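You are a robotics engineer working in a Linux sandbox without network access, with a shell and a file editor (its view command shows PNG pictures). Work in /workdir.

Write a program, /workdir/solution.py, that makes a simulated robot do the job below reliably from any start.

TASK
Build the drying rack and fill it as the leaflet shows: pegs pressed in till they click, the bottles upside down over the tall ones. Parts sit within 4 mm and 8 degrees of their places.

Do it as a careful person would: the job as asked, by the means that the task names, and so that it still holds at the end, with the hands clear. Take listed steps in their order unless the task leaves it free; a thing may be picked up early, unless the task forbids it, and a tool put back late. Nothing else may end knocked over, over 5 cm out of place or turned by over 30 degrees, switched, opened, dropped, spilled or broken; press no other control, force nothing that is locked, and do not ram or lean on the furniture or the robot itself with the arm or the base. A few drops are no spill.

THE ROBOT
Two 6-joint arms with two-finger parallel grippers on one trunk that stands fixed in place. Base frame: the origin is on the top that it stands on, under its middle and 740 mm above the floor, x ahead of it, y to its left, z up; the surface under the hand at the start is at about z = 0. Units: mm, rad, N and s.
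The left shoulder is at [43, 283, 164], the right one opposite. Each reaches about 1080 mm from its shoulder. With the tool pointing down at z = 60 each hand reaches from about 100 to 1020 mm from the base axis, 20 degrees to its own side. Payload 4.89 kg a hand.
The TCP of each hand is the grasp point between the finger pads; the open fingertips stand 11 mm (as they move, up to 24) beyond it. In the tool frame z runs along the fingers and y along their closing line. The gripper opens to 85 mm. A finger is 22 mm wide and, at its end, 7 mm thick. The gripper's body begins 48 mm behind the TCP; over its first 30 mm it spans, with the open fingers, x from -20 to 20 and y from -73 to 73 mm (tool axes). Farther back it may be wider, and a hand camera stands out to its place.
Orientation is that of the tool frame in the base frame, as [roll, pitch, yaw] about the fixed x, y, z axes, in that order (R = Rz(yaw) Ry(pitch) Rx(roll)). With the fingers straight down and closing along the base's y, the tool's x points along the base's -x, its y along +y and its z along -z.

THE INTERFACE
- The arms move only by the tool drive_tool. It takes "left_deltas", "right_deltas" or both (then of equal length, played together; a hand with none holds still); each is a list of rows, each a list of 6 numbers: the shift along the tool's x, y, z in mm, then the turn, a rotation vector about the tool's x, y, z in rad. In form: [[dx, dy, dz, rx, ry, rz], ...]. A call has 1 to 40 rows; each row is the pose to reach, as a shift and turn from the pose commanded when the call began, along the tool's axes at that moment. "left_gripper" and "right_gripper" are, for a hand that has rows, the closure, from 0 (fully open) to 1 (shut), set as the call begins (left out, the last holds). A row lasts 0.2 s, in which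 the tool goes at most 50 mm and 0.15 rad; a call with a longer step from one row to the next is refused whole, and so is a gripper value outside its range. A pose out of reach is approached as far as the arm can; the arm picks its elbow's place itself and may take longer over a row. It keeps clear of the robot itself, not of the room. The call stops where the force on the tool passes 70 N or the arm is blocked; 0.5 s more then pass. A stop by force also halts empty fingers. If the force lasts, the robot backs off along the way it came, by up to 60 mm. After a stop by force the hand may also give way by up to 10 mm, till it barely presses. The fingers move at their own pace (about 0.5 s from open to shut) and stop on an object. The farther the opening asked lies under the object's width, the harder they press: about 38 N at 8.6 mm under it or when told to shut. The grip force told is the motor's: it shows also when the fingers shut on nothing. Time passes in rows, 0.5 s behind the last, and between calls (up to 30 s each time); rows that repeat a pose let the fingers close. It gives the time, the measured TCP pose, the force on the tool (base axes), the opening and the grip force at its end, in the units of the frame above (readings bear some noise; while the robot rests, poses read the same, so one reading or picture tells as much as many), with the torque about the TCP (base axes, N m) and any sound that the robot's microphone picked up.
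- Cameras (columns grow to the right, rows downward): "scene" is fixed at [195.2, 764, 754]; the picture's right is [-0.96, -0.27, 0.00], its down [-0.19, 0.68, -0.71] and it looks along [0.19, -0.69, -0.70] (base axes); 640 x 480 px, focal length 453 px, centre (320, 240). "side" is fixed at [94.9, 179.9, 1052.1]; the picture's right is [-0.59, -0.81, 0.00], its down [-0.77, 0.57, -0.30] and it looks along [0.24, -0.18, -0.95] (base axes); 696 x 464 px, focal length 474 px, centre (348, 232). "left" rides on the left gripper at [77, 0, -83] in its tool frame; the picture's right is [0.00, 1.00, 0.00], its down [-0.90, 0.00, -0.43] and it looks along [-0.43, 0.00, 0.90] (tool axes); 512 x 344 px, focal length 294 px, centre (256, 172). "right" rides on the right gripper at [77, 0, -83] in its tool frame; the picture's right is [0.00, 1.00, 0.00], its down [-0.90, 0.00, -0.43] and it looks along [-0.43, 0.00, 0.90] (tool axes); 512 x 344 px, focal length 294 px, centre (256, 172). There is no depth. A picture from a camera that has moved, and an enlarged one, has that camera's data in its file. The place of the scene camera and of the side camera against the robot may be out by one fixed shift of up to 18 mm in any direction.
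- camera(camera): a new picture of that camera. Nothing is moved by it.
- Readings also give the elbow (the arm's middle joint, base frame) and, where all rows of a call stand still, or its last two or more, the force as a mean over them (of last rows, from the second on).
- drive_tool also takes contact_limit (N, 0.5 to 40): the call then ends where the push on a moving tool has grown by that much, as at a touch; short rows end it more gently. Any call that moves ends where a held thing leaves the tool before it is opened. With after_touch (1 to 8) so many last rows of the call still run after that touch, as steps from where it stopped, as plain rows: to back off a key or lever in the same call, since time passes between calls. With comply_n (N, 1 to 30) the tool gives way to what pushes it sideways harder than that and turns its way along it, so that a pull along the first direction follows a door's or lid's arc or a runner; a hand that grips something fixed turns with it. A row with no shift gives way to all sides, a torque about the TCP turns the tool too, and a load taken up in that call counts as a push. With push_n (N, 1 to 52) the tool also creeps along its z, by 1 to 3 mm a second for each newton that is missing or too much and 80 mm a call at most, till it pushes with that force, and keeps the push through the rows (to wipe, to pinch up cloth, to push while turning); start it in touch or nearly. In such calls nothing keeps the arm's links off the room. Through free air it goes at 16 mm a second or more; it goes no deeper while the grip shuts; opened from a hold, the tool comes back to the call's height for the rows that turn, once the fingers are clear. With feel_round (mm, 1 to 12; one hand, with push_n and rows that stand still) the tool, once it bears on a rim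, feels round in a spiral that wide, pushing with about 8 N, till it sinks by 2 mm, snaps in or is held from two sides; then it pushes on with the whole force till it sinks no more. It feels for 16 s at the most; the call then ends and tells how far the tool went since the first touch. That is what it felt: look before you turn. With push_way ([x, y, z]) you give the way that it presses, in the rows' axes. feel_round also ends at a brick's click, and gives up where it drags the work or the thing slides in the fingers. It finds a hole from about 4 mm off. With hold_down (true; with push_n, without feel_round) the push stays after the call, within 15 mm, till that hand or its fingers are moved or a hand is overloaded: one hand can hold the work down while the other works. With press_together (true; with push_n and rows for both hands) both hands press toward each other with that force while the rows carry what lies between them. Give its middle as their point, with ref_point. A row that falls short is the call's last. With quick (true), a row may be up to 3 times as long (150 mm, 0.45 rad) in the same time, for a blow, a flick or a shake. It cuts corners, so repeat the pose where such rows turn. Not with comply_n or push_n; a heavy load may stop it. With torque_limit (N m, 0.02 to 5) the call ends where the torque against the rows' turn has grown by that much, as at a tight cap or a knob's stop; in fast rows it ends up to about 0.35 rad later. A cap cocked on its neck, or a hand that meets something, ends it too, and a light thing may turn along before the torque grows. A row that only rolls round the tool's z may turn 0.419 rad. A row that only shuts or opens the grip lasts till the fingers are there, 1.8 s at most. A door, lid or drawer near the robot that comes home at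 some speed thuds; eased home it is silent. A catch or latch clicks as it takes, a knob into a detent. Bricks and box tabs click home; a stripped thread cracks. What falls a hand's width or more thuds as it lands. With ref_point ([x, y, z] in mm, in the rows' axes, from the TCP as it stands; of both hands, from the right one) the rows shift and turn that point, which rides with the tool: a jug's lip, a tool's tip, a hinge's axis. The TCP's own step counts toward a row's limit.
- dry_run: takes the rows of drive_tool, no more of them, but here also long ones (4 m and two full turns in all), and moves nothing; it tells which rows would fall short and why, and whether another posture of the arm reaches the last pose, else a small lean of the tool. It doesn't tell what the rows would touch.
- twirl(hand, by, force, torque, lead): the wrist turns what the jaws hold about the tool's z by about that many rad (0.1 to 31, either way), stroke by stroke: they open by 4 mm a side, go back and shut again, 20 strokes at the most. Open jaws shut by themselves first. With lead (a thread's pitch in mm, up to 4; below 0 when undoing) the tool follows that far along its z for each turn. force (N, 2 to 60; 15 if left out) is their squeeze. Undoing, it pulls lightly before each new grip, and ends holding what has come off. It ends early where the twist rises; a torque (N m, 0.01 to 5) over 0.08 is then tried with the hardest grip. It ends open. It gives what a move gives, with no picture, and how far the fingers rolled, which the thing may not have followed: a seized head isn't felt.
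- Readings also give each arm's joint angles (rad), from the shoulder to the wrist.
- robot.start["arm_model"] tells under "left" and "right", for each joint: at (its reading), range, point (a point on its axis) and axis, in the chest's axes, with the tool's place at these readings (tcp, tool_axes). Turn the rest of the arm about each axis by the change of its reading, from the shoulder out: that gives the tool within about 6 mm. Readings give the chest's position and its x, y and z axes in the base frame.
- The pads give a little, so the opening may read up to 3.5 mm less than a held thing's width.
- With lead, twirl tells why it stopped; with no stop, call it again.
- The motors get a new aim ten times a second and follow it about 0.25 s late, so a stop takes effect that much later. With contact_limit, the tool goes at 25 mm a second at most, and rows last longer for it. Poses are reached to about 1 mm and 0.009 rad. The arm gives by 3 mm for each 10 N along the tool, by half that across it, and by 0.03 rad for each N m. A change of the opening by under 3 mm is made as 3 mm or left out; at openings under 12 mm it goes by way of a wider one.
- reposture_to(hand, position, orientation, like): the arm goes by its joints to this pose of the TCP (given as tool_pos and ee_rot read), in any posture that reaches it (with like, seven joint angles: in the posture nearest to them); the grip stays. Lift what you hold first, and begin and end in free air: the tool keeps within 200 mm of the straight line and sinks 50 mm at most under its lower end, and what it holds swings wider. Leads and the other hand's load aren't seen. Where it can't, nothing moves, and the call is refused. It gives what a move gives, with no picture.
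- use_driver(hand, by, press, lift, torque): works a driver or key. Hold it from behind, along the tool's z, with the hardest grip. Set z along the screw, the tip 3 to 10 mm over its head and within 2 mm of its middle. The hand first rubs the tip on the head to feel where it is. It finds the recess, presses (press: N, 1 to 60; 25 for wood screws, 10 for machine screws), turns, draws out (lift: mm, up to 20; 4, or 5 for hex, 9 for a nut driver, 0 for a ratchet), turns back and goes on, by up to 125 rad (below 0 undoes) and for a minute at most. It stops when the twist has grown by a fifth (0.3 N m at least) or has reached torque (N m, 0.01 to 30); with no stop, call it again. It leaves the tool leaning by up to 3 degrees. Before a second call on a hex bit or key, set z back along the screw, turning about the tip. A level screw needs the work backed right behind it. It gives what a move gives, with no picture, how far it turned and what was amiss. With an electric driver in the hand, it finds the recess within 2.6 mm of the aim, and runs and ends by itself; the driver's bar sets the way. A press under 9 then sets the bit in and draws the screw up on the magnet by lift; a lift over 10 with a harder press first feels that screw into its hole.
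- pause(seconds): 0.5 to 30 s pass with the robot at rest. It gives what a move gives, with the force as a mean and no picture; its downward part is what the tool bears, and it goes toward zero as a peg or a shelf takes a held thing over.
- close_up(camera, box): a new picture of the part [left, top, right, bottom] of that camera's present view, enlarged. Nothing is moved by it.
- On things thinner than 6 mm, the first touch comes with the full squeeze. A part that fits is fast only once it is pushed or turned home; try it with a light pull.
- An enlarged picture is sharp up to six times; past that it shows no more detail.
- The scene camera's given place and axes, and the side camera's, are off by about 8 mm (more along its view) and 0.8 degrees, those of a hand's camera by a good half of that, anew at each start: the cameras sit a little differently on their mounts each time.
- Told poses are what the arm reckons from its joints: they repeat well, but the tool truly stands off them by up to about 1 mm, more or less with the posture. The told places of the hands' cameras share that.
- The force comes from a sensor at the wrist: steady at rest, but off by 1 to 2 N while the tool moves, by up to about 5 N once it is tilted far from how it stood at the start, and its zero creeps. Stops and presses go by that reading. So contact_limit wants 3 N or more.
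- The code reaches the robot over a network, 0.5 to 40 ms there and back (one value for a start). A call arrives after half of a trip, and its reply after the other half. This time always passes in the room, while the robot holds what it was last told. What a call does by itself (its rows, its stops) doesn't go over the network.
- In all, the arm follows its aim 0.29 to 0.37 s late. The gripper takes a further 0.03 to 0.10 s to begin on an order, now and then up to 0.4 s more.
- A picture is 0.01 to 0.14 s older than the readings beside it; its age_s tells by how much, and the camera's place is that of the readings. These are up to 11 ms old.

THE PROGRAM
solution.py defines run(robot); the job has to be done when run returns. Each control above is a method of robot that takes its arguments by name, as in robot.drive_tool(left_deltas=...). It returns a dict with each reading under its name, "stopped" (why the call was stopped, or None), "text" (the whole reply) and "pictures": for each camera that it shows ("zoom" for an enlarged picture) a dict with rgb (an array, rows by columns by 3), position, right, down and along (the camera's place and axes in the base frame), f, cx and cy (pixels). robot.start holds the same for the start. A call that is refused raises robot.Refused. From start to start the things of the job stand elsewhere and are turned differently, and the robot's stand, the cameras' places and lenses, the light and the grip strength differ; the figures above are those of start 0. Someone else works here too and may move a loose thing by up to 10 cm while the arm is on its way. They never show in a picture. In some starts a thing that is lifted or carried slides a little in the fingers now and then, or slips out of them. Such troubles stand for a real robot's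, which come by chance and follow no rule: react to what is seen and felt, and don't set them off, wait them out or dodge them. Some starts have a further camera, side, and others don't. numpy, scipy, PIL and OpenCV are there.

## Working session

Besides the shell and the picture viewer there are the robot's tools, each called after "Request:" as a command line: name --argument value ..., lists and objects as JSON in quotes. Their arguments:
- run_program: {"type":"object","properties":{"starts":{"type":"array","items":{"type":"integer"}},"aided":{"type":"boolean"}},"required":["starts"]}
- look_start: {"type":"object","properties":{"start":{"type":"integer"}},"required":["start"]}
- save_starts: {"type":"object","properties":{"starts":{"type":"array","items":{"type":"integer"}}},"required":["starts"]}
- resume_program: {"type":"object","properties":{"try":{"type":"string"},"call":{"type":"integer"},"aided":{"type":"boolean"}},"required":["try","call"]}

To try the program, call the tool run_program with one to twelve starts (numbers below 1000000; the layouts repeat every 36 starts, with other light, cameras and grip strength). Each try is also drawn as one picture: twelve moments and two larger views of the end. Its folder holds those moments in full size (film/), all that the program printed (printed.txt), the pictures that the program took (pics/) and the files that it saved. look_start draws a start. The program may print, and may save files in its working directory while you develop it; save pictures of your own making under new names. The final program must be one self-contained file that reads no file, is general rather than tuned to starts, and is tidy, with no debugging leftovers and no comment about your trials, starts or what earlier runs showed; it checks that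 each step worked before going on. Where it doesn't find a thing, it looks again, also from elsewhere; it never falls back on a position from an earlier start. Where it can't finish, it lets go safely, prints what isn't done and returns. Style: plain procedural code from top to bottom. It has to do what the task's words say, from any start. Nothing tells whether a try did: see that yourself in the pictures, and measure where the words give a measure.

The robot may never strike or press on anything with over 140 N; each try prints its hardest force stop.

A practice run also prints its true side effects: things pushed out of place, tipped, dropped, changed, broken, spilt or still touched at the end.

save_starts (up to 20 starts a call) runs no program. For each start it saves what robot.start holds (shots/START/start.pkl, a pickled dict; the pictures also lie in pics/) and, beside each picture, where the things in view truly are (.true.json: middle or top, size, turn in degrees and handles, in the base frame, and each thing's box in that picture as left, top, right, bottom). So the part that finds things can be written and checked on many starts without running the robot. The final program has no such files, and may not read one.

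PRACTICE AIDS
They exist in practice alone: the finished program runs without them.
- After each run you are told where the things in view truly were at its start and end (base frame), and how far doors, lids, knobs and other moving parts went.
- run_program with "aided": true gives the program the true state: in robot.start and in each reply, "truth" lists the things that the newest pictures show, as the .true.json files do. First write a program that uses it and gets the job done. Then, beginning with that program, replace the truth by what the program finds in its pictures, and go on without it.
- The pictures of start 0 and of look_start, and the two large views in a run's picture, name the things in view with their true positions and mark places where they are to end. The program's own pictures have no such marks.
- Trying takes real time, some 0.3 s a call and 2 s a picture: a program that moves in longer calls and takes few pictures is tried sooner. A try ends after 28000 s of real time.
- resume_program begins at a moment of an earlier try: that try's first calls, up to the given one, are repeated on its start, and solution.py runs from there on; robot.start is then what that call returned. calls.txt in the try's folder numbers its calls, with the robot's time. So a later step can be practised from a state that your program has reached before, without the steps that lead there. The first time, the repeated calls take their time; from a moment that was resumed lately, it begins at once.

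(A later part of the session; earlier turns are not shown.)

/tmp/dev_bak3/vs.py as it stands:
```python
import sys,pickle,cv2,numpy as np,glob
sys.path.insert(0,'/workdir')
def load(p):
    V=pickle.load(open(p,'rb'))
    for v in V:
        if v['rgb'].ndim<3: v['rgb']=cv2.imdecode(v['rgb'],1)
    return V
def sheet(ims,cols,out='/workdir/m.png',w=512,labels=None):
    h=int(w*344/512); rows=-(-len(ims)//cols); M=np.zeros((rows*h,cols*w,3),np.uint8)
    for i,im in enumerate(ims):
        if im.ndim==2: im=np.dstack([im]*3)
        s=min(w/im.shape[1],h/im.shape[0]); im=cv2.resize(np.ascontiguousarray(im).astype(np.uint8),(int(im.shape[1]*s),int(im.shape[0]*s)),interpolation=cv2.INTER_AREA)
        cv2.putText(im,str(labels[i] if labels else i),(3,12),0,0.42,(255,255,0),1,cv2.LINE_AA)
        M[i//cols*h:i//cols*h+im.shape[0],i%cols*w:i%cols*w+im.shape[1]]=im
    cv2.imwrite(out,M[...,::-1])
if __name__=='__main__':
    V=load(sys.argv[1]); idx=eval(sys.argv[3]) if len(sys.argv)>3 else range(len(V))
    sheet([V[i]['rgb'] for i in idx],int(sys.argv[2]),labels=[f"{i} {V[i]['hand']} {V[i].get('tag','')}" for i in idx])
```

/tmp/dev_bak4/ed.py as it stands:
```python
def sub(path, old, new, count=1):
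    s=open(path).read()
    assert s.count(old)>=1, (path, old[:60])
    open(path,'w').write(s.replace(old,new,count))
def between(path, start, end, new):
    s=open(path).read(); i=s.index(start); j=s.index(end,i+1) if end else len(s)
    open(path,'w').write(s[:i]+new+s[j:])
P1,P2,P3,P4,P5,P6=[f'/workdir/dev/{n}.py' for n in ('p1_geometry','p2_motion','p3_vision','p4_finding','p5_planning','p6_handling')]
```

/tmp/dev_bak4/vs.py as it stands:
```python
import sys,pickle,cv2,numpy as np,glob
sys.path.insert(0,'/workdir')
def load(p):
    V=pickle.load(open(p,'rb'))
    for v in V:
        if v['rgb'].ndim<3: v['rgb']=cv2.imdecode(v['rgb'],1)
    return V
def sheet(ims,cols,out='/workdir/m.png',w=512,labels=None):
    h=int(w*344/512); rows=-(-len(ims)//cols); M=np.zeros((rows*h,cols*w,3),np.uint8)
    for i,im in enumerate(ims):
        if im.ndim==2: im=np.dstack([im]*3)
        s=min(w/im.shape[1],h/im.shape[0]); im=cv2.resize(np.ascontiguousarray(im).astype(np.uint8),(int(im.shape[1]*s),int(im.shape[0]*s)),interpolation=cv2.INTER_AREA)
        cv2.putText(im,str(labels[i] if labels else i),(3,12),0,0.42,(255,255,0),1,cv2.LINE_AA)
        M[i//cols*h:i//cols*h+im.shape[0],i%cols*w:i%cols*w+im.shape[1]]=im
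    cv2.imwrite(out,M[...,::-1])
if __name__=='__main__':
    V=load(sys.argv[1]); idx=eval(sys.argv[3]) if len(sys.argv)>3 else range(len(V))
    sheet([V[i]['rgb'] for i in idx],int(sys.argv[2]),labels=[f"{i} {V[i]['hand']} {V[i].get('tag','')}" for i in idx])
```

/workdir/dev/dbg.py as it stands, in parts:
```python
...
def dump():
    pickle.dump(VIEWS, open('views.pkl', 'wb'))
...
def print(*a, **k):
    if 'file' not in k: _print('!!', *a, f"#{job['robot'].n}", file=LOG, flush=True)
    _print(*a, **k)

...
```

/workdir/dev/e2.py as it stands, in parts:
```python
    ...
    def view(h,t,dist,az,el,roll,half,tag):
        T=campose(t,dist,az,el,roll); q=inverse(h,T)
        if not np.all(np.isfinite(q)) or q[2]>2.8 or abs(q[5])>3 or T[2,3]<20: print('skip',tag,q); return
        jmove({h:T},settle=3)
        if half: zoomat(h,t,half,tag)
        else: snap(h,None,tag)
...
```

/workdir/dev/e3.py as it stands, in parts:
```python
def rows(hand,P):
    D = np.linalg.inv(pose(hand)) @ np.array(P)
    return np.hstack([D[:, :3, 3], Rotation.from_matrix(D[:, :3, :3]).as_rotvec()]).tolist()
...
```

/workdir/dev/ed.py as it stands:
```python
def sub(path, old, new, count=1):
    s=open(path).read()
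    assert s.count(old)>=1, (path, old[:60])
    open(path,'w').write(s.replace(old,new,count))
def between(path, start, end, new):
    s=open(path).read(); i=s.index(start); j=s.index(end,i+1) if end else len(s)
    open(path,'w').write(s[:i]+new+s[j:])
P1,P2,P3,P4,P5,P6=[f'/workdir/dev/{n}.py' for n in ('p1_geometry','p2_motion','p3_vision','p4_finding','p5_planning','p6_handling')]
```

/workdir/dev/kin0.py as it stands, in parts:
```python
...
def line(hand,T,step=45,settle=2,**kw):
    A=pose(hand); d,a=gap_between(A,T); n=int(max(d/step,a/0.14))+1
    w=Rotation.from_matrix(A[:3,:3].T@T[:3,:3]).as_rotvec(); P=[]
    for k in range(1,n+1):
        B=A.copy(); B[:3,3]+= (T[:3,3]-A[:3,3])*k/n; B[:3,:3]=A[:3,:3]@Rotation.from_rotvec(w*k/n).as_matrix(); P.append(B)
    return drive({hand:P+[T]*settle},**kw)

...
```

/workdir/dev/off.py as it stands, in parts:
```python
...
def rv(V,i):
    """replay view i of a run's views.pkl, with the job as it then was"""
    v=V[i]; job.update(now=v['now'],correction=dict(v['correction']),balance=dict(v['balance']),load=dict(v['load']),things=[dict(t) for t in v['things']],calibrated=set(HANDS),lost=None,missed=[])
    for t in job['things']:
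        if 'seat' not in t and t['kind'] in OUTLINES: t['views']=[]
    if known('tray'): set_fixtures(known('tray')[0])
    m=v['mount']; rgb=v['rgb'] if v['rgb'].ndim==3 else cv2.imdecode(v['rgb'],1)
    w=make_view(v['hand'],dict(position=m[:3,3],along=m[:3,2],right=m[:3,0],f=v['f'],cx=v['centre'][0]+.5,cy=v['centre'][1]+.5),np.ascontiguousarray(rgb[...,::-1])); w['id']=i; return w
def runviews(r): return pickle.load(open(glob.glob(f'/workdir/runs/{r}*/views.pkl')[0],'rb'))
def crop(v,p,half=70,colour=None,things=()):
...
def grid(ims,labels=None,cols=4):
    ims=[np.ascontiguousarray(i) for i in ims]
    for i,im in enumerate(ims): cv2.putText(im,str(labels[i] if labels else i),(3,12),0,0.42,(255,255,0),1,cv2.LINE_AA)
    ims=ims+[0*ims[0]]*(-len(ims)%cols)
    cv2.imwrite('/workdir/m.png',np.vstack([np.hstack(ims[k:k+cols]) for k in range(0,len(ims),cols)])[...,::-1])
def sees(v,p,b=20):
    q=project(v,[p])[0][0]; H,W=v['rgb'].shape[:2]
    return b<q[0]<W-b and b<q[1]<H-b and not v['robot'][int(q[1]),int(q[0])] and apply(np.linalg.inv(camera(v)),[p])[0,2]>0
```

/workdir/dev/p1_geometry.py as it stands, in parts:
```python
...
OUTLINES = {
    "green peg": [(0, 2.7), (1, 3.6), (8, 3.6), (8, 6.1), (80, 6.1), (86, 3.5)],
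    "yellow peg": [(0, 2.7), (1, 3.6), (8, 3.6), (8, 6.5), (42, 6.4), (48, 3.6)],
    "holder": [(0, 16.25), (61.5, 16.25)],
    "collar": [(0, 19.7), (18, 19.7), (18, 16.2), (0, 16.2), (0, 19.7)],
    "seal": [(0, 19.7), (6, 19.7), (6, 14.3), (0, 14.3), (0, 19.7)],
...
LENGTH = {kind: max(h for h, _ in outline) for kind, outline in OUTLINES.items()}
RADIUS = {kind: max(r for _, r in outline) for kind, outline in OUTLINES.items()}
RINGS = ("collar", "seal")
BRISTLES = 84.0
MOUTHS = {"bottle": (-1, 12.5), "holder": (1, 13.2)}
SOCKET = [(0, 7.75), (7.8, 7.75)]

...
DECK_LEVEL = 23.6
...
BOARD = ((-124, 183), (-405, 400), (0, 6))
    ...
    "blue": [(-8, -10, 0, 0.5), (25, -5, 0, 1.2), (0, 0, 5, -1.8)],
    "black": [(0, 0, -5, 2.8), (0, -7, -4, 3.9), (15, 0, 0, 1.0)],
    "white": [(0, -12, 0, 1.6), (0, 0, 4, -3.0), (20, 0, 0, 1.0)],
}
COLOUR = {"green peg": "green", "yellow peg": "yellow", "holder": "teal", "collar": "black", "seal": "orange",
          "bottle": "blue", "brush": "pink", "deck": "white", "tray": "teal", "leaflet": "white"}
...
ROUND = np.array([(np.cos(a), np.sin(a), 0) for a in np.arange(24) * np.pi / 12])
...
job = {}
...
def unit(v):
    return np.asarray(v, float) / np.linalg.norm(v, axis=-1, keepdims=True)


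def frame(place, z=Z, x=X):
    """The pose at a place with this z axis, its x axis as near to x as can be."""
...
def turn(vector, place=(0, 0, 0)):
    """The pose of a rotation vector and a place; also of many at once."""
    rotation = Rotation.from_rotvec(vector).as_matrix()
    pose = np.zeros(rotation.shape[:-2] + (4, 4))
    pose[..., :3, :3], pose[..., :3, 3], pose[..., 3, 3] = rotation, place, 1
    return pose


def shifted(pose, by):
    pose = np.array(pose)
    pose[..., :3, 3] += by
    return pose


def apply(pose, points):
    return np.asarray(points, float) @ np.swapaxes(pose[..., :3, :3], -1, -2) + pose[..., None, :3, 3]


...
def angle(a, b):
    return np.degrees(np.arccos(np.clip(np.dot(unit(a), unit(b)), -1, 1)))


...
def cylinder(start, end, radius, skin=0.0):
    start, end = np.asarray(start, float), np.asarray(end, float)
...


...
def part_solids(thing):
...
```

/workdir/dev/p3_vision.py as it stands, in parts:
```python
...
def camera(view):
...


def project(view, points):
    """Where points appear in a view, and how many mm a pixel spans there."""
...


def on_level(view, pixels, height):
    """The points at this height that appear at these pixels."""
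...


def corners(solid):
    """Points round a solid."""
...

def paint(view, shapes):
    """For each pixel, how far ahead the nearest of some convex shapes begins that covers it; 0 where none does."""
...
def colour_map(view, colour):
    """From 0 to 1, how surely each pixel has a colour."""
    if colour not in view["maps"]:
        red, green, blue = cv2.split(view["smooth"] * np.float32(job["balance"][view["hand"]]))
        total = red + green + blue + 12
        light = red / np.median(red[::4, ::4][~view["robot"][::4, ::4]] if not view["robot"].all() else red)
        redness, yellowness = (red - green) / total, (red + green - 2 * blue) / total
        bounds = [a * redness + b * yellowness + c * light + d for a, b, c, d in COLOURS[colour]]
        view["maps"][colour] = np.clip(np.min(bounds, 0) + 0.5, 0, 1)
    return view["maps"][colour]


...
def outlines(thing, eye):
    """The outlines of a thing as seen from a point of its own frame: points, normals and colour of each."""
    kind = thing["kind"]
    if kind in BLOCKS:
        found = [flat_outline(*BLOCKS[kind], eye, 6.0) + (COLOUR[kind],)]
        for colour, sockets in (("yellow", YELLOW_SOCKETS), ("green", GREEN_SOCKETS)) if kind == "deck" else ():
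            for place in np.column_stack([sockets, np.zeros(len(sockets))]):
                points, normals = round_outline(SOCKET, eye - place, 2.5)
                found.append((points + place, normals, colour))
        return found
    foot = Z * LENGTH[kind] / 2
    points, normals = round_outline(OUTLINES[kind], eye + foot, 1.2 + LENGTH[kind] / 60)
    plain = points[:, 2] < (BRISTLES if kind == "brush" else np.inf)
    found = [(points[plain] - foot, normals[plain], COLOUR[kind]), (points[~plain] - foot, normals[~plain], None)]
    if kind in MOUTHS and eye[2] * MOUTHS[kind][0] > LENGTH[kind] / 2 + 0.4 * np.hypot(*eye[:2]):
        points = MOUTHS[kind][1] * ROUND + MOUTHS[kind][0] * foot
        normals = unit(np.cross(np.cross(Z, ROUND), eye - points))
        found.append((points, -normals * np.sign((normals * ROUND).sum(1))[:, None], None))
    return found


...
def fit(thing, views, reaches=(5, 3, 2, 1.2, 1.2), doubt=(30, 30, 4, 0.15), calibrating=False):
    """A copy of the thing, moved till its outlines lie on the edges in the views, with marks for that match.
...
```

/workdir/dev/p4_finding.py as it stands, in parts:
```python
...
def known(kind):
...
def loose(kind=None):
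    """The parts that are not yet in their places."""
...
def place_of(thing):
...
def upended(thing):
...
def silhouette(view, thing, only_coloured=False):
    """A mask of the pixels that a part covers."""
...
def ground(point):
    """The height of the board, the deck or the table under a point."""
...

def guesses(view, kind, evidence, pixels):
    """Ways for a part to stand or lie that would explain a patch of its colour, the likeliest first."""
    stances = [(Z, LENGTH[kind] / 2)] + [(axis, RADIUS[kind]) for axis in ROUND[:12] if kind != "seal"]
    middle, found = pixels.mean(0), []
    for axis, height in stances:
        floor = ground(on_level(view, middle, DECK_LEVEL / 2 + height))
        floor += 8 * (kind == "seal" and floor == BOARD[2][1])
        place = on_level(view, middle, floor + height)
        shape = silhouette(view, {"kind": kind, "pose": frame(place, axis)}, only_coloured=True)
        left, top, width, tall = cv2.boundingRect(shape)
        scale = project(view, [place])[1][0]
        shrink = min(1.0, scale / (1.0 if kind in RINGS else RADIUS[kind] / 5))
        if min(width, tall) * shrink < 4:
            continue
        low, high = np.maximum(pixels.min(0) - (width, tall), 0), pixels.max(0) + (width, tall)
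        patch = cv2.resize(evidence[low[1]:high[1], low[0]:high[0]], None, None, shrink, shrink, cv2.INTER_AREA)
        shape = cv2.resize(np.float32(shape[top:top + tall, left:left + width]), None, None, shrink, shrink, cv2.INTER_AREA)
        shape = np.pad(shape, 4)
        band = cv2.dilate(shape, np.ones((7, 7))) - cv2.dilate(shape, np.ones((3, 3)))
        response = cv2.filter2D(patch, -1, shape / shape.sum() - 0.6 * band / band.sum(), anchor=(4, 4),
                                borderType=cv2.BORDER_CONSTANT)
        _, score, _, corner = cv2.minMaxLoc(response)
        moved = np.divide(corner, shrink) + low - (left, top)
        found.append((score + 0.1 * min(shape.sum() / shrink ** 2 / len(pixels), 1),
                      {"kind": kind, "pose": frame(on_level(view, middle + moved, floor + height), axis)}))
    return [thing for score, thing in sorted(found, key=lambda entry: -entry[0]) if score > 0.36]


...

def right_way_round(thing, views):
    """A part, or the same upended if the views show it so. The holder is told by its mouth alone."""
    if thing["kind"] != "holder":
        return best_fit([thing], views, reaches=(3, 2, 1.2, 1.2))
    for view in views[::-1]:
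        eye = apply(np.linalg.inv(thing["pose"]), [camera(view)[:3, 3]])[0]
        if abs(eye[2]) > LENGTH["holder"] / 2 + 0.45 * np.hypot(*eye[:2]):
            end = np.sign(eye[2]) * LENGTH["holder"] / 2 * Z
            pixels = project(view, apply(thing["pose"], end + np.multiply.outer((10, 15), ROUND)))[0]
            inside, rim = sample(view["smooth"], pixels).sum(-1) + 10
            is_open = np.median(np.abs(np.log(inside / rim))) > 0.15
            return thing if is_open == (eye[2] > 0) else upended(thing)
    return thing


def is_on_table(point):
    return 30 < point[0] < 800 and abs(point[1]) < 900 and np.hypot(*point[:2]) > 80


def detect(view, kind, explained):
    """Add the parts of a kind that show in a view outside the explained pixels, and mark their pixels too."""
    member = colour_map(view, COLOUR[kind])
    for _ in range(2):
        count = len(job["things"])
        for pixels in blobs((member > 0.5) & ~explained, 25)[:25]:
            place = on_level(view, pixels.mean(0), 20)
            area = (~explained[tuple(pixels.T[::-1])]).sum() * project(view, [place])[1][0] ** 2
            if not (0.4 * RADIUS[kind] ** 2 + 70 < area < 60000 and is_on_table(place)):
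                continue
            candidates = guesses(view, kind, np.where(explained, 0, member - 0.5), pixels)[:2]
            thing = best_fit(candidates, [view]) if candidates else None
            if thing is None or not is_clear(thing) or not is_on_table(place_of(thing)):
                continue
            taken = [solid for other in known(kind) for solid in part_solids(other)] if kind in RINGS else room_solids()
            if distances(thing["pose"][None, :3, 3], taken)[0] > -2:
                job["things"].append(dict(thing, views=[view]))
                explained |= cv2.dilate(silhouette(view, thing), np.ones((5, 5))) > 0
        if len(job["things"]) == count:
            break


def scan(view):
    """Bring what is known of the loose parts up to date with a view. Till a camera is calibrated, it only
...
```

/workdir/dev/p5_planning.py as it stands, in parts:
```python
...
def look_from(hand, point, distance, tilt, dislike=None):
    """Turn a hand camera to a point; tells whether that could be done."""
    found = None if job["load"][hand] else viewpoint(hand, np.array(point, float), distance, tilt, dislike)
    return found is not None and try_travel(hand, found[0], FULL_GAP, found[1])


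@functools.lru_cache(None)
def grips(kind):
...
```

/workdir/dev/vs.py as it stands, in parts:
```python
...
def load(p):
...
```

View /workdir/m.png

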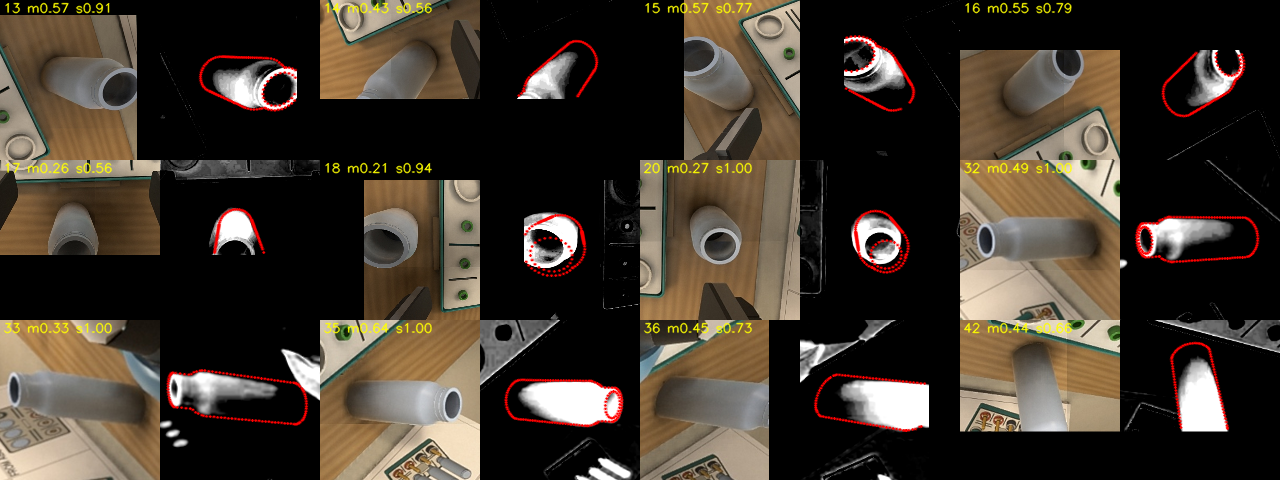

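```bash
cd /workdir; python3 - <<'E'
import pickle
V=pickle.load(open('runs/020_start3/views.pkl','rb'))
print(V[30]['truth'][:3]); print([len(v['truth'] or []) for v in V[:40]])
import glob
for f in sorted(glob.glob('runs/*/views.pkl')):
    V=pickle.load(open(f,'rb')); print(f,len(V), 'correction' in V[0] if V else None)
E
python3 -c "import matplotlib; print(matplotlib.__version__)"; python3 -c "import sklearn; print(sklearn.__version__)"; df -h /workdir | tail -1; du -sh runs
```

```text
[{'name': 'white peg deck', 'centre': [320.0, -20.0, 36.0], 'size': [223.0, 143.0, 36.0], 'yaw': -90.0, 'tilt': 0, 'foot_top_z': [18.0, 54.0]}, {'name': 'small blue bottle', 'centre': [446.0, -44.0, 62.0], 'size': [44.0, 44.0, 112.0], 'yaw': 144.0, 'tilt': 0, 'foot_top_z': [6.0, 118.0]}, {'name': 'small blue bottle', 'centre': [337.0, -414.0, 62.0], 'size': [44.0, 44.0, 112.0], 'yaw': -76.0, 'tilt': 0, 'foot_top_z': [6.0, 118.0]}]
[16, 16, 16, 16, 16, 16, 16, 16, 16, 16, 16, 16, 16, 16, 16, 16, 16, 16, 16, 16, 16, 16, 16, 16, 16, 16, 16, 16, 16, 16, 16, 16, 16, 16, 16, 16, 16, 16, 16, 16]
runs/008_start0/views.pkl 6 False
runs/008_start2/views.pkl 6 False
runs/009_start100/views.pkl 8 False
runs/009_start139/views.pkl 8 False
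runs/009_start21/views.pkl 4 False
runs/009_start22/views.pkl 8 False
runs/009_start23/views.pkl 8 False
runs/009_start47/views.pkl 4 False
runs/009_start5/views.pkl 8 False
runs/009_start7/views.pkl 8 False
runs/009_start86/views.pkl 8 False
runs/009_start9/views.pkl 8 False
runs/010_start0/views.pkl 7 True
runs/010_start24/views.pkl 7 True
runs/011_start0/views.pkl 21 True
runs/011_start24/views.pkl 30 True
runs/013_start24/views.pkl 6 True
runs/014_start24/views.pkl 7 True
runs/015_start24/views.pkl 17 True
runs/016_start24/views.pkl 85 True
runs/017_start24/views.pkl 1104 True
runs/018_start24/views.pkl 88 True
runs/019_start24/views.pkl 39 True
runs/020_start13/views.pkl 162 True
runs/020_start28/views.pkl 169 True
runs/020_start3/views.pkl 231 True
/dev/vda        252G  3.8G   78G   5% /
2.3G	runsTraceback (most recent call last):
  File "<string>", line 1, in <module>
    import matplotlib; print(matplotlib.__version__)
    ^^^^^^^^^^^^^^^^^
ModuleNotFoundError: No module named 'matplotlib'
Traceback (most recent call last):
  File "<string>", line 1, in <module>
    import sklearn; print(sklearn.__version__)
    ^^^^^^^^^^^^^^
ModuleNotFoundError: No module named 'sklearn'
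```

```bash
cd /workdir; cat > dev/col2.py <<'E'
exec(open('/workdir/dev/off.py').read())
def feats(v):
    r,g,b=cv2.split(v['smooth']*np.float32(job['balance'][v['hand']])); t=r+g+b+12
    return np.dstack([(r-g)/t,(r+g-2*b)/t,r/np.median(r[::4,::4][~v['robot'][::4,::4]])])
def truths(V,i,name): return [t for t in V[i]['truth'] or [] if name in t['name']]
if __name__=='__main__':
  out={}
  for r in sys.argv[1:]:
    V=runviews(r); S={'side':[],'bg':[],'col':[]}
    idx=[i for i in range(13,min(len(V),130)) if V[i]['truth'] and cv2.imdecode(V[i]['rgb'],1).shape[1]>600][::2]
    for i in idx:
        v=rv(V,i); F=feats(v); ex=cv2.dilate(v['robot'].astype(np.uint8),np.ones((25,25)))>0; allm=ex.copy()
        for t in truths(V,i,'bottle'):
            if t['tilt']<5:
                m=silhouette(v,{'kind':'bottle','pose':frame(t['centre'],-Z)}); allm|=cv2.dilate(m,np.ones((9,9)))>0
                mouth=paint(v,[np.array(t['centre'])+56*Z+15*ROUND])>0
                e=(cv2.erode(m,np.ones((5,5)))>0)&~(cv2.erode(m,np.ones((17,17)))>0)&~ex&~mouth; S['side'].append(F[e][::3])
            else: allm|=paint(v,[corners(cylinder(np.array(t['centre'])-25*Z,np.array(t['centre'])+25*Z,65))])>0
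        for t in truths(V,i,'collar'):
            m=silhouette(v,{'kind':'collar','pose':frame(t['centre'],Z)}); allm|=cv2.dilate(m,np.ones((9,9)))>0
            if t['tilt']<3: S['col'].append(F[(cv2.erode(m,np.ones((5,5)))>0)&~ex][::2])
        for t in job['things']:
            if t['kind'] in OUTLINES and t['kind'] not in('bottle','collar'): allm|=cv2.dilate(silhouette(v,t),np.ones((9,9)))>0
            if t['kind'] in('leaflet','deck','tray'): allm|=cv2.dilate(paint(v,[corners(s) for s in part_solids(t)]),np.ones((9,9)))>0
        tp=known('tray')[0]['pose']; table=paint(v,[apply(tp,[(x,y,0),(x+100,y,0),(x,y+100,0),(x+100,y+100,0)]) for x in range(-300,350,100) for y in range(-550,500,100)])>0
        S['bg'].append(F[table&~allm][::60])
    out[r]={k:np.concatenate(x) for k,x in S.items()}; print(r,{k:len(x) for k,x in out[r].items()})
  pickle.dump(out,open('/tmp/col2.pkl','wb'))
E
cat > dev/col3.py <<'E'
import pickle,cv2,numpy as np
D=pickle.load(open('/tmp/col2.pkl','rb')); rows=[]
for a,b,ra,rb in ((1,2,(-.15,.55),(0,1.8)),(1,0,(-.15,.55),(-.08,.22))):
    ims=[]
    for r,S in D.items():
        im=np.zeros((300,300,3))
        for k,c in (('bg',2),('side',0),('col',1)):
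            H=np.histogram2d(S[k][:,b],S[k][:,a],(100,100),(rb,ra))[0][::-1]; H=np.log1p(H/H.sum()*2e4); im[...,c]=cv2.resize(H/H.max(),(300,300),interpolation=0)*255
        im=np.uint8(im)
        for x in np.arange(-.1,.55,.1): X=int((x-ra[0])/(ra[1]-ra[0])*300); cv2.line(im,(X,290),(X,300),(255,255,255)); cv2.putText(im,f'{x:.1f}',(X-10,286),0,.33,(255,255,255))
        for y in (np.arange(.25,1.8,.25) if b==2 else np.arange(-.05,.22,.05)): Y=int(300-(y-rb[0])/(rb[1]-rb[0])*300); cv2.line(im,(0,Y),(8,Y),(255,255,255)); cv2.putText(im,f'{y:.2f}',(9,Y+3),0,.33,(255,255,255))
        cv2.putText(im,r,(150,12),0,.4,(255,255,255)); ims.append(im)
    rows.append(np.hstack(ims))
cv2.imwrite('/workdir/m.png',np.vstack(rows))
E
python3 dev/col2.py 020_start3 020_start13 020_start28 016_start24 && python3 dev/col3.py
```

```text
020_start3 {'side': 18396, 'bg': 230143, 'col': 24472}
020_start13 {'side': 9378, 'bg': 213415, 'col': 104782}
020_start28 {'side': 22602, 'bg': 201399, 'col': 44804}
016_start24 {'side': 7111, 'bg': 88423, 'col': 8279}
```

View /workdir/m.png

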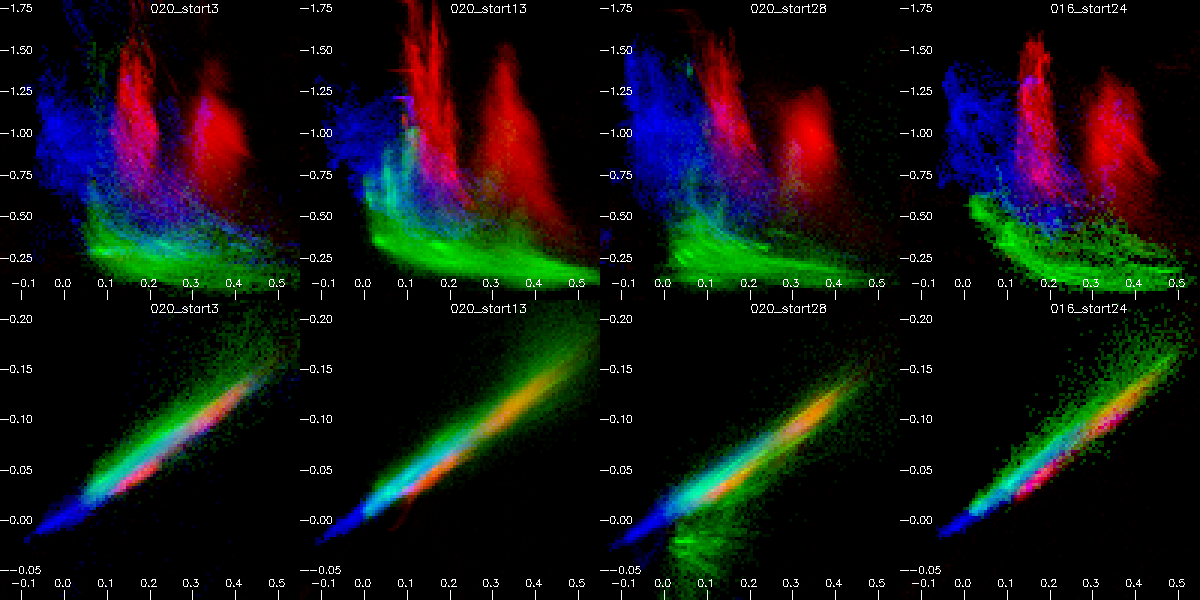

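```bash
cd /workdir; cat > dev/bench.py <<'E'
exec(open('/workdir/dev/off.py').read())
NAMES={'bottle':'bottle','collar':'collar','seal':'seal','holder':'holder','neck brush':'brush','green peg':'green peg','yellow peg':'yellow peg'}
def tk(t): return next((k for n,k in NAMES.items() if n in t['name']),None)
def bench(r,kinds,n=14,first=13,last=130,show=None):
    V=runviews(r); res=[]; 
    idx=[i for i in range(first,min(len(V),last)) if V[i]['truth'] and len(V[i]['rgb'])>0 and not any(V[i]['load'].values()) and cv2.imdecode(V[i]['rgb'],1).shape[1]>600]
    idx=[idx[int(k)] for k in np.unique(np.linspace(0,len(idx)-1,n).astype(int))]
    for i in idx:
        v=rv(V,i)
        if not known('deck') or 'seat' not in known('deck')[0]: continue
        job['things']=[t for t in job['things'] if 'views' not in t]; t0=time.time(); scan(v); dt=time.time()-t0
        T=[t for t in V[i]['truth'] if tk(t) and not any('seat' in s and s['kind']==tk(t) and np.linalg.norm(place_of(s)-t['centre'])<15 for s in job['things'])]
        used=set()
        for t in T:
            k=tk(t); c=np.array(t['centre']); L=[x for x in loose(k) if np.linalg.norm(place_of(x)-c)<30]
            x=min(L,key=lambda x:np.linalg.norm(place_of(x)-c)) if L else None
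            if x is not None: used.add(id(x))
            ends=[c+s*(t['foot_top_z'][1]-c[2])*Z+d for s in(1,-1) for d in RADIUS[k]*ROUND[::6]]
            vis=np.mean([sees(v,e,4) for e in ends])>.85 and np.linalg.norm(camera(v)[:3,3]-c)<650
            if k in kinds and (vis or x is not None):
                err=None if x is None else np.linalg.norm(place_of(x)-c); tilt=None if x is None else abs(min(angle(x['pose'][:3,2],Z),angle(x['pose'][:3,2],-Z))-min(t['tilt'],180-t['tilt']))
                st='miss' if x is None else 'ok' if err<7 and tilt<12 else 'bad'
                res.append((k,st,r,i,c,x and x['match'],err))
                if show is not None and st!='ok': show.append((crop(v,c,max(LENGTH[k],55),COLOUR[k],[x] if x else []),f"{r[9:]}/{i} {st} {x['match'] if x else 0:.2f}"))
        for x in loose():
            if id(x) not in used and x['kind'] in kinds and x['kind']!='yellow peg':
                res.append((x['kind'],'false',r,i,place_of(x),x['match'],None))
                if show is not None: show.append((crop(v,place_of(x),max(LENGTH[x['kind']],55),COLOUR[x['kind']],[x]),f"{r[9:]}/{i} false {x['match']:.2f}"))
        res.append(('time','t',r,i,None,dt,None))
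    return res
if __name__=='__main__':
    kinds=list(OUTLINES) if sys.argv[1]=='all' else sys.argv[1].split(','); R=[]; show=[]
    for r in sys.argv[2:]: R+=bench(r,kinds,show=show)
    for k in kinds:
        c=collections.Counter(x[1] for x in R if x[0]==k); m=[x[5] for x in R if x[0]==k and x[1]=='ok']; e=[x[6] for x in R if x[0]==k and x[1]=='ok']
        print(k,dict(c),'match p10/50',np.percentile(m,[10,50]) if m else '', 'err50/90',np.percentile(e,[50,90]) if m else '','false m',np.round([x[5] for x in R if x[0]==k and x[1] in('false','bad')],2)[:14])
    print('time',np.mean([x[5] for x in R if x[0]=='time']).round(1))
    if show: show=[show[int(k)] for k in np.unique(np.linspace(0,len(show)-1,20).astype(int))]; grid([s[0] for s in show],[s[1] for s in show])
E
export OMP_NUM_THREADS=1; time python3 dev/bench.py all 020_start3 020_start13 020_start28 016_start24
```

```text
green peg {'bad': 7, 'false': 1, 'ok': 29} match p10/50 [0.88 0.94] err50/90 [2.77 5.  ] false m [0.7  0.58 0.57 0.92 0.95 0.9  0.77 0.53]
yellow peg {'ok': 40, 'bad': 2} match p10/50 [0.78 0.88] err50/90 [1.22 2.16] false m [0.62 0.79]
holder {'bad': 2, 'ok': 13} match p10/50 [0.64 0.82] err50/90 [1.35 2.72] false m [0.75 0.5 ]
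collar {'false': 5, 'miss': 12, 'bad': 11, 'ok': 12} match p10/50 [0.62 0.82] err50/90 [2.02 4.49] false m [0.59 0.67 0.58 0.61 0.54 0.6  0.86 0.87 0.61 0.5  0.55 0.53 0.61 0.82]
seal {'ok': 45, 'bad': 3, 'miss': 1} match p10/50 [0.7  0.84] err50/90 [1.13 2.12] false m [0.79 0.78 0.88]
bottle {'miss': 6, 'ok': 18, 'bad': 1, 'false': 1} match p10/50 [0.63 0.72] err50/90 [1.5  5.36] false m [0.65 0.68]
brush {'ok': 6, 'bad': 4, 'false': 1} match p10/50 [0.78 0.81] err50/90 [2.67 3.05] false m [0.69 0.65 0.65 0.53 0.64]
time 0.6
real	0m36.537s
user	0m35.737s
sys	0m0.715s
```

View /workdir/m.png

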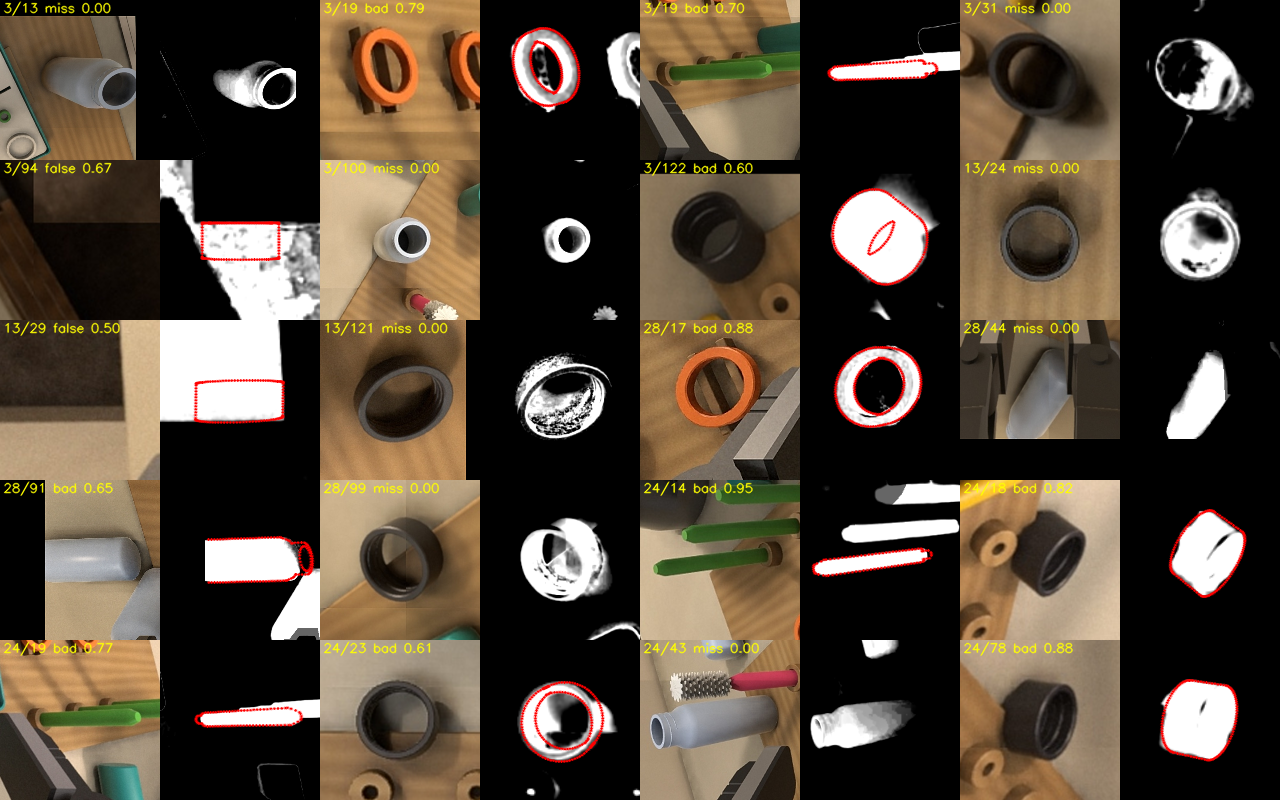

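```bash
cd /workdir; cat > /tmp/ed2.py <<'E'
import sys; sys.path.insert(0,'/workdir/dev')
from ed import *
sub(P1,'''    "black": [(0, 0, -5, 2.8), (0, -7, -4, 3.9), (15, 0, 0, 1.0)],
''','''    "shaded blue": [(0, -15, -4.5, 6.9), (25, -5, 0, 1.2), (0, 0, 8, -2.4)],
    "black": [(0, -7, -9, 5.8), (15, 0, 0, 1.0)],
''')
sub(P3,'''        view["maps"][colour] = np.clip(np.min(bounds, 0) + 0.5, 0, 1)
''','''        doubtful = 0.5 * colour_map(view, "shaded blue") if colour == "blue" else 0
        view["maps"][colour] = np.clip(np.min(bounds, 0) + 0.5, doubtful, 1)
''')
sub(P1,'''MOUTHS = {"bottle": (-1, 12.5), "holder": (1, 13.2)}
''','''MOUTHS = {"bottle": [(-1, 12.5)], "holder": [(1, 13.2)], "collar": [(1, 16.2), (1, 19.7), (-1, 16.2), (-1, 19.7)]}
''')
between(P3,'    if kind in MOUTHS and eye[2]','    return found\n\n\ndef find_edges','''    for end, radius in MOUTHS.get(kind, ()):
        if eye[2] * end > LENGTH[kind] / 2 + 0.4 * np.hypot(*eye[:2]):
            ring = np.r_[ROUND, apply(turn(np.pi / 24 * Z), ROUND)] if kind in RINGS else ROUND
            points = radius * ring + end * foot
            normals = unit(np.cross(np.cross(Z, ring), eye - points))
            found.append((points, -normals * np.sign((normals * ring).sum(1))[:, None], None))
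''')
sub(P4,'''    return 30 < point[0] < 800 and abs(point[1]) < 900 and np.hypot(*point[:2]) > 80
''','''    x, y, _ = apply(np.linalg.inv(known("tray")[0]["pose"]), [point])[0]
    return -370 < x < 400 and abs(y) < 590 and np.hypot(*point[:2]) > 80
''')
E
python3 /tmp/ed2.py; export OMP_NUM_THREADS=1;  python3 dev/bench.py collar,bottle 020_start3 020_start13 020_start28 016_start24
```

```text
collar {'miss': 6, 'ok': 19, 'false': 1, 'bad': 11} match p10/50 [0.57 0.82] err50/90 [2.1  4.33] false m [0.52 0.53 0.55 0.87 0.88 0.59 0.53 0.55 0.6  0.79 0.67 0.83]
bottle {'miss': 3, 'ok': 20, 'bad': 2, 'false': 3} match p10/50 [0.61 0.74] err50/90 [1.89 5.48] false m [0.58 0.58 0.55 0.65 0.71]
time 0.5
```

View /workdir/m.png

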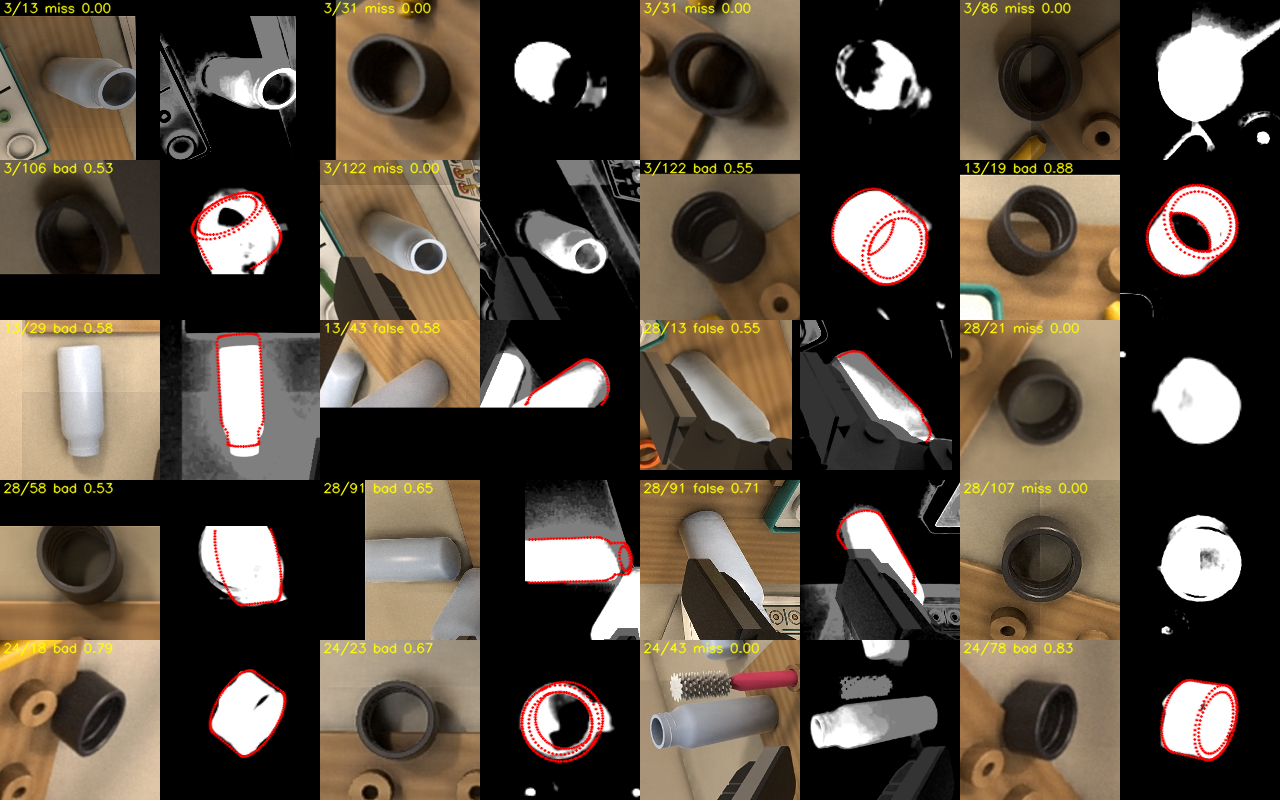

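```bash
cd /workdir; cat > /tmp/ed3.py <<'E'
import sys; sys.path.insert(0,'/workdir/dev')
from ed import *
sub(P1,'(0, -7, -9, 5.8)','(0, -4.5, -9, 5.0)')
between(P4,'def guesses(','def right_way_round','''def slide_onto(view, thing, evidence, pixels):
    """Slide a part over the table till its shape best covers a patch of its colour; gives a score and the part."""
    shape = silhouette(view, thing, only_coloured=True)
    left, top, width, tall = cv2.boundingRect(shape)
    (middle,), (scale,) = project(view, [place_of(thing)])
    shrink = min(1.0, scale / (1.0 if thing["kind"] in RINGS else RADIUS[thing["kind"]] / 5))
    if min(width, tall) * shrink < 4:
        return 0.0, thing
    low, high = np.maximum(pixels.min(0) - (width, tall), 0), pixels.max(0) + (width, tall)
    patch, shape = [cv2.resize(np.float32(image), None, None, shrink, shrink, cv2.INTER_AREA) for image in
                    (evidence[low[1]:high[1], low[0]:high[0]], shape[top:top + tall, left:left + width])]
    shape = np.pad(shape, 4)
    whole = cv2.fillConvexPoly(shape.copy(), cv2.convexHull(cv2.findNonZero(shape)), 1)
    band = cv2.dilate(whole, np.ones((5, 5))) - whole
    response = cv2.filter2D(patch, -1, shape / shape.sum() - 0.6 * band / band.sum(), anchor=(4, 4),
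                            borderType=cv2.BORDER_CONSTANT)
    _, score, _, corner = cv2.minMaxLoc(response)
    place = on_level(view, middle + np.divide(corner, shrink) + low - (left, top), place_of(thing)[2])
    covered = min(shape.sum() / shrink ** 2 / len(pixels), 1)
    return score + 0.1 * covered, dict(thing, pose=shifted(thing["pose"], place - place_of(thing)))


def guesses(view, kind, evidence, pixels):
    """Ways for a part to stand or lie that would explain a patch of its colour."""
    def guess(axis, middle):
        height = LENGTH[kind] / 2 if axis[2] else RADIUS[kind]
        floor = ground(on_level(view, middle, DECK_LEVEL / 2 + height))
        floor += 8 * (kind == "seal" and floor == BOARD[2][1])
        place = on_level(view, middle, floor + height)
        return slide_onto(view, {"kind": kind, "pose": frame(place, axis)}, evidence, pixels)

    lying = sorted((guess(axis, pixels.mean(0)) for axis in ROUND[:12] if kind != "seal"), key=lambda entry: -entry[0])
    found = [guess(thing["pose"][:3, 2], project(view, [place_of(thing)])[0][0])
             for _, thing in [guess(Z, pixels.mean(0))] + lying[:2]]
    return [thing for score, thing in found if score > max(0.33, max(entry[0] for entry in found) - 0.2)]


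def best_fit(candidates, views, **options):
    """The best of some poses of a part, each tried both ways round; a collar is tried a little to each side."""
    if candidates[0]["kind"] == "collar":
        candidates = [dict(thing, pose=shifted(thing["pose"], 3.5 * way)) for thing in candidates for way in ROUND[::4]]
    elif candidates[0]["kind"] not in ("seal", "deck"):
        candidates = candidates + [upended(thing) for thing in candidates]
    return max((fit(thing, views, **options) for thing in candidates), key=lambda t: t["match"] + 0.2 * t["in sight"])


''')
sub(P4,'member - 0.5), pixels)[:2]','member - 0.5), pixels)')
E
python3 /tmp/ed3.py; export OMP_NUM_THREADS=1;  python3 dev/bench.py all 020_start3 020_start13 020_start28 016_start24;  python3 dev/bench.py collar,bottle 020_start3 020_start13 020_start28 016_start24 >/dev/null
```

```text
green peg {'bad': 6, 'false': 2, 'ok': 29} match p10/50 [0.87 0.94] err50/90 [2.84 5.02] false m [0.7  0.55 0.57 0.92 0.95 0.9  0.78 0.61]
yellow peg {'ok': 41, 'bad': 2} match p10/50 [0.79 0.88] err50/90 [1.2  2.21] false m [0.62 0.79]
holder {'bad': 2, 'ok': 13} match p10/50 [0.63 0.82] err50/90 [1.22 2.71] false m [0.75 0.51]
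collar {'false': 5, 'miss': 2, 'ok': 28, 'bad': 7} match p10/50 [0.58 0.73] err50/90 [2.23 5.03] false m [0.51 0.93 0.55 0.61 0.88 0.87 0.65 0.61 0.75 0.59 0.87 0.87]
seal {'ok': 45, 'bad': 3, 'miss': 1} match p10/50 [0.7  0.84] err50/90 [1.1  2.13] false m [0.79 0.78 0.88]
bottle {'miss': 1, 'ok': 24, 'bad': 3, 'false': 1} match p10/50 [0.7  0.79] err50/90 [1.17 3.62] false m [0.59 0.65 0.7  0.59]
brush {'ok': 7, 'bad': 3, 'false': 1} match p10/50 [0.75 0.81] err50/90 [2.87 4.4 ] false m [0.7  0.64 0.51 0.65]
time 1.0
```

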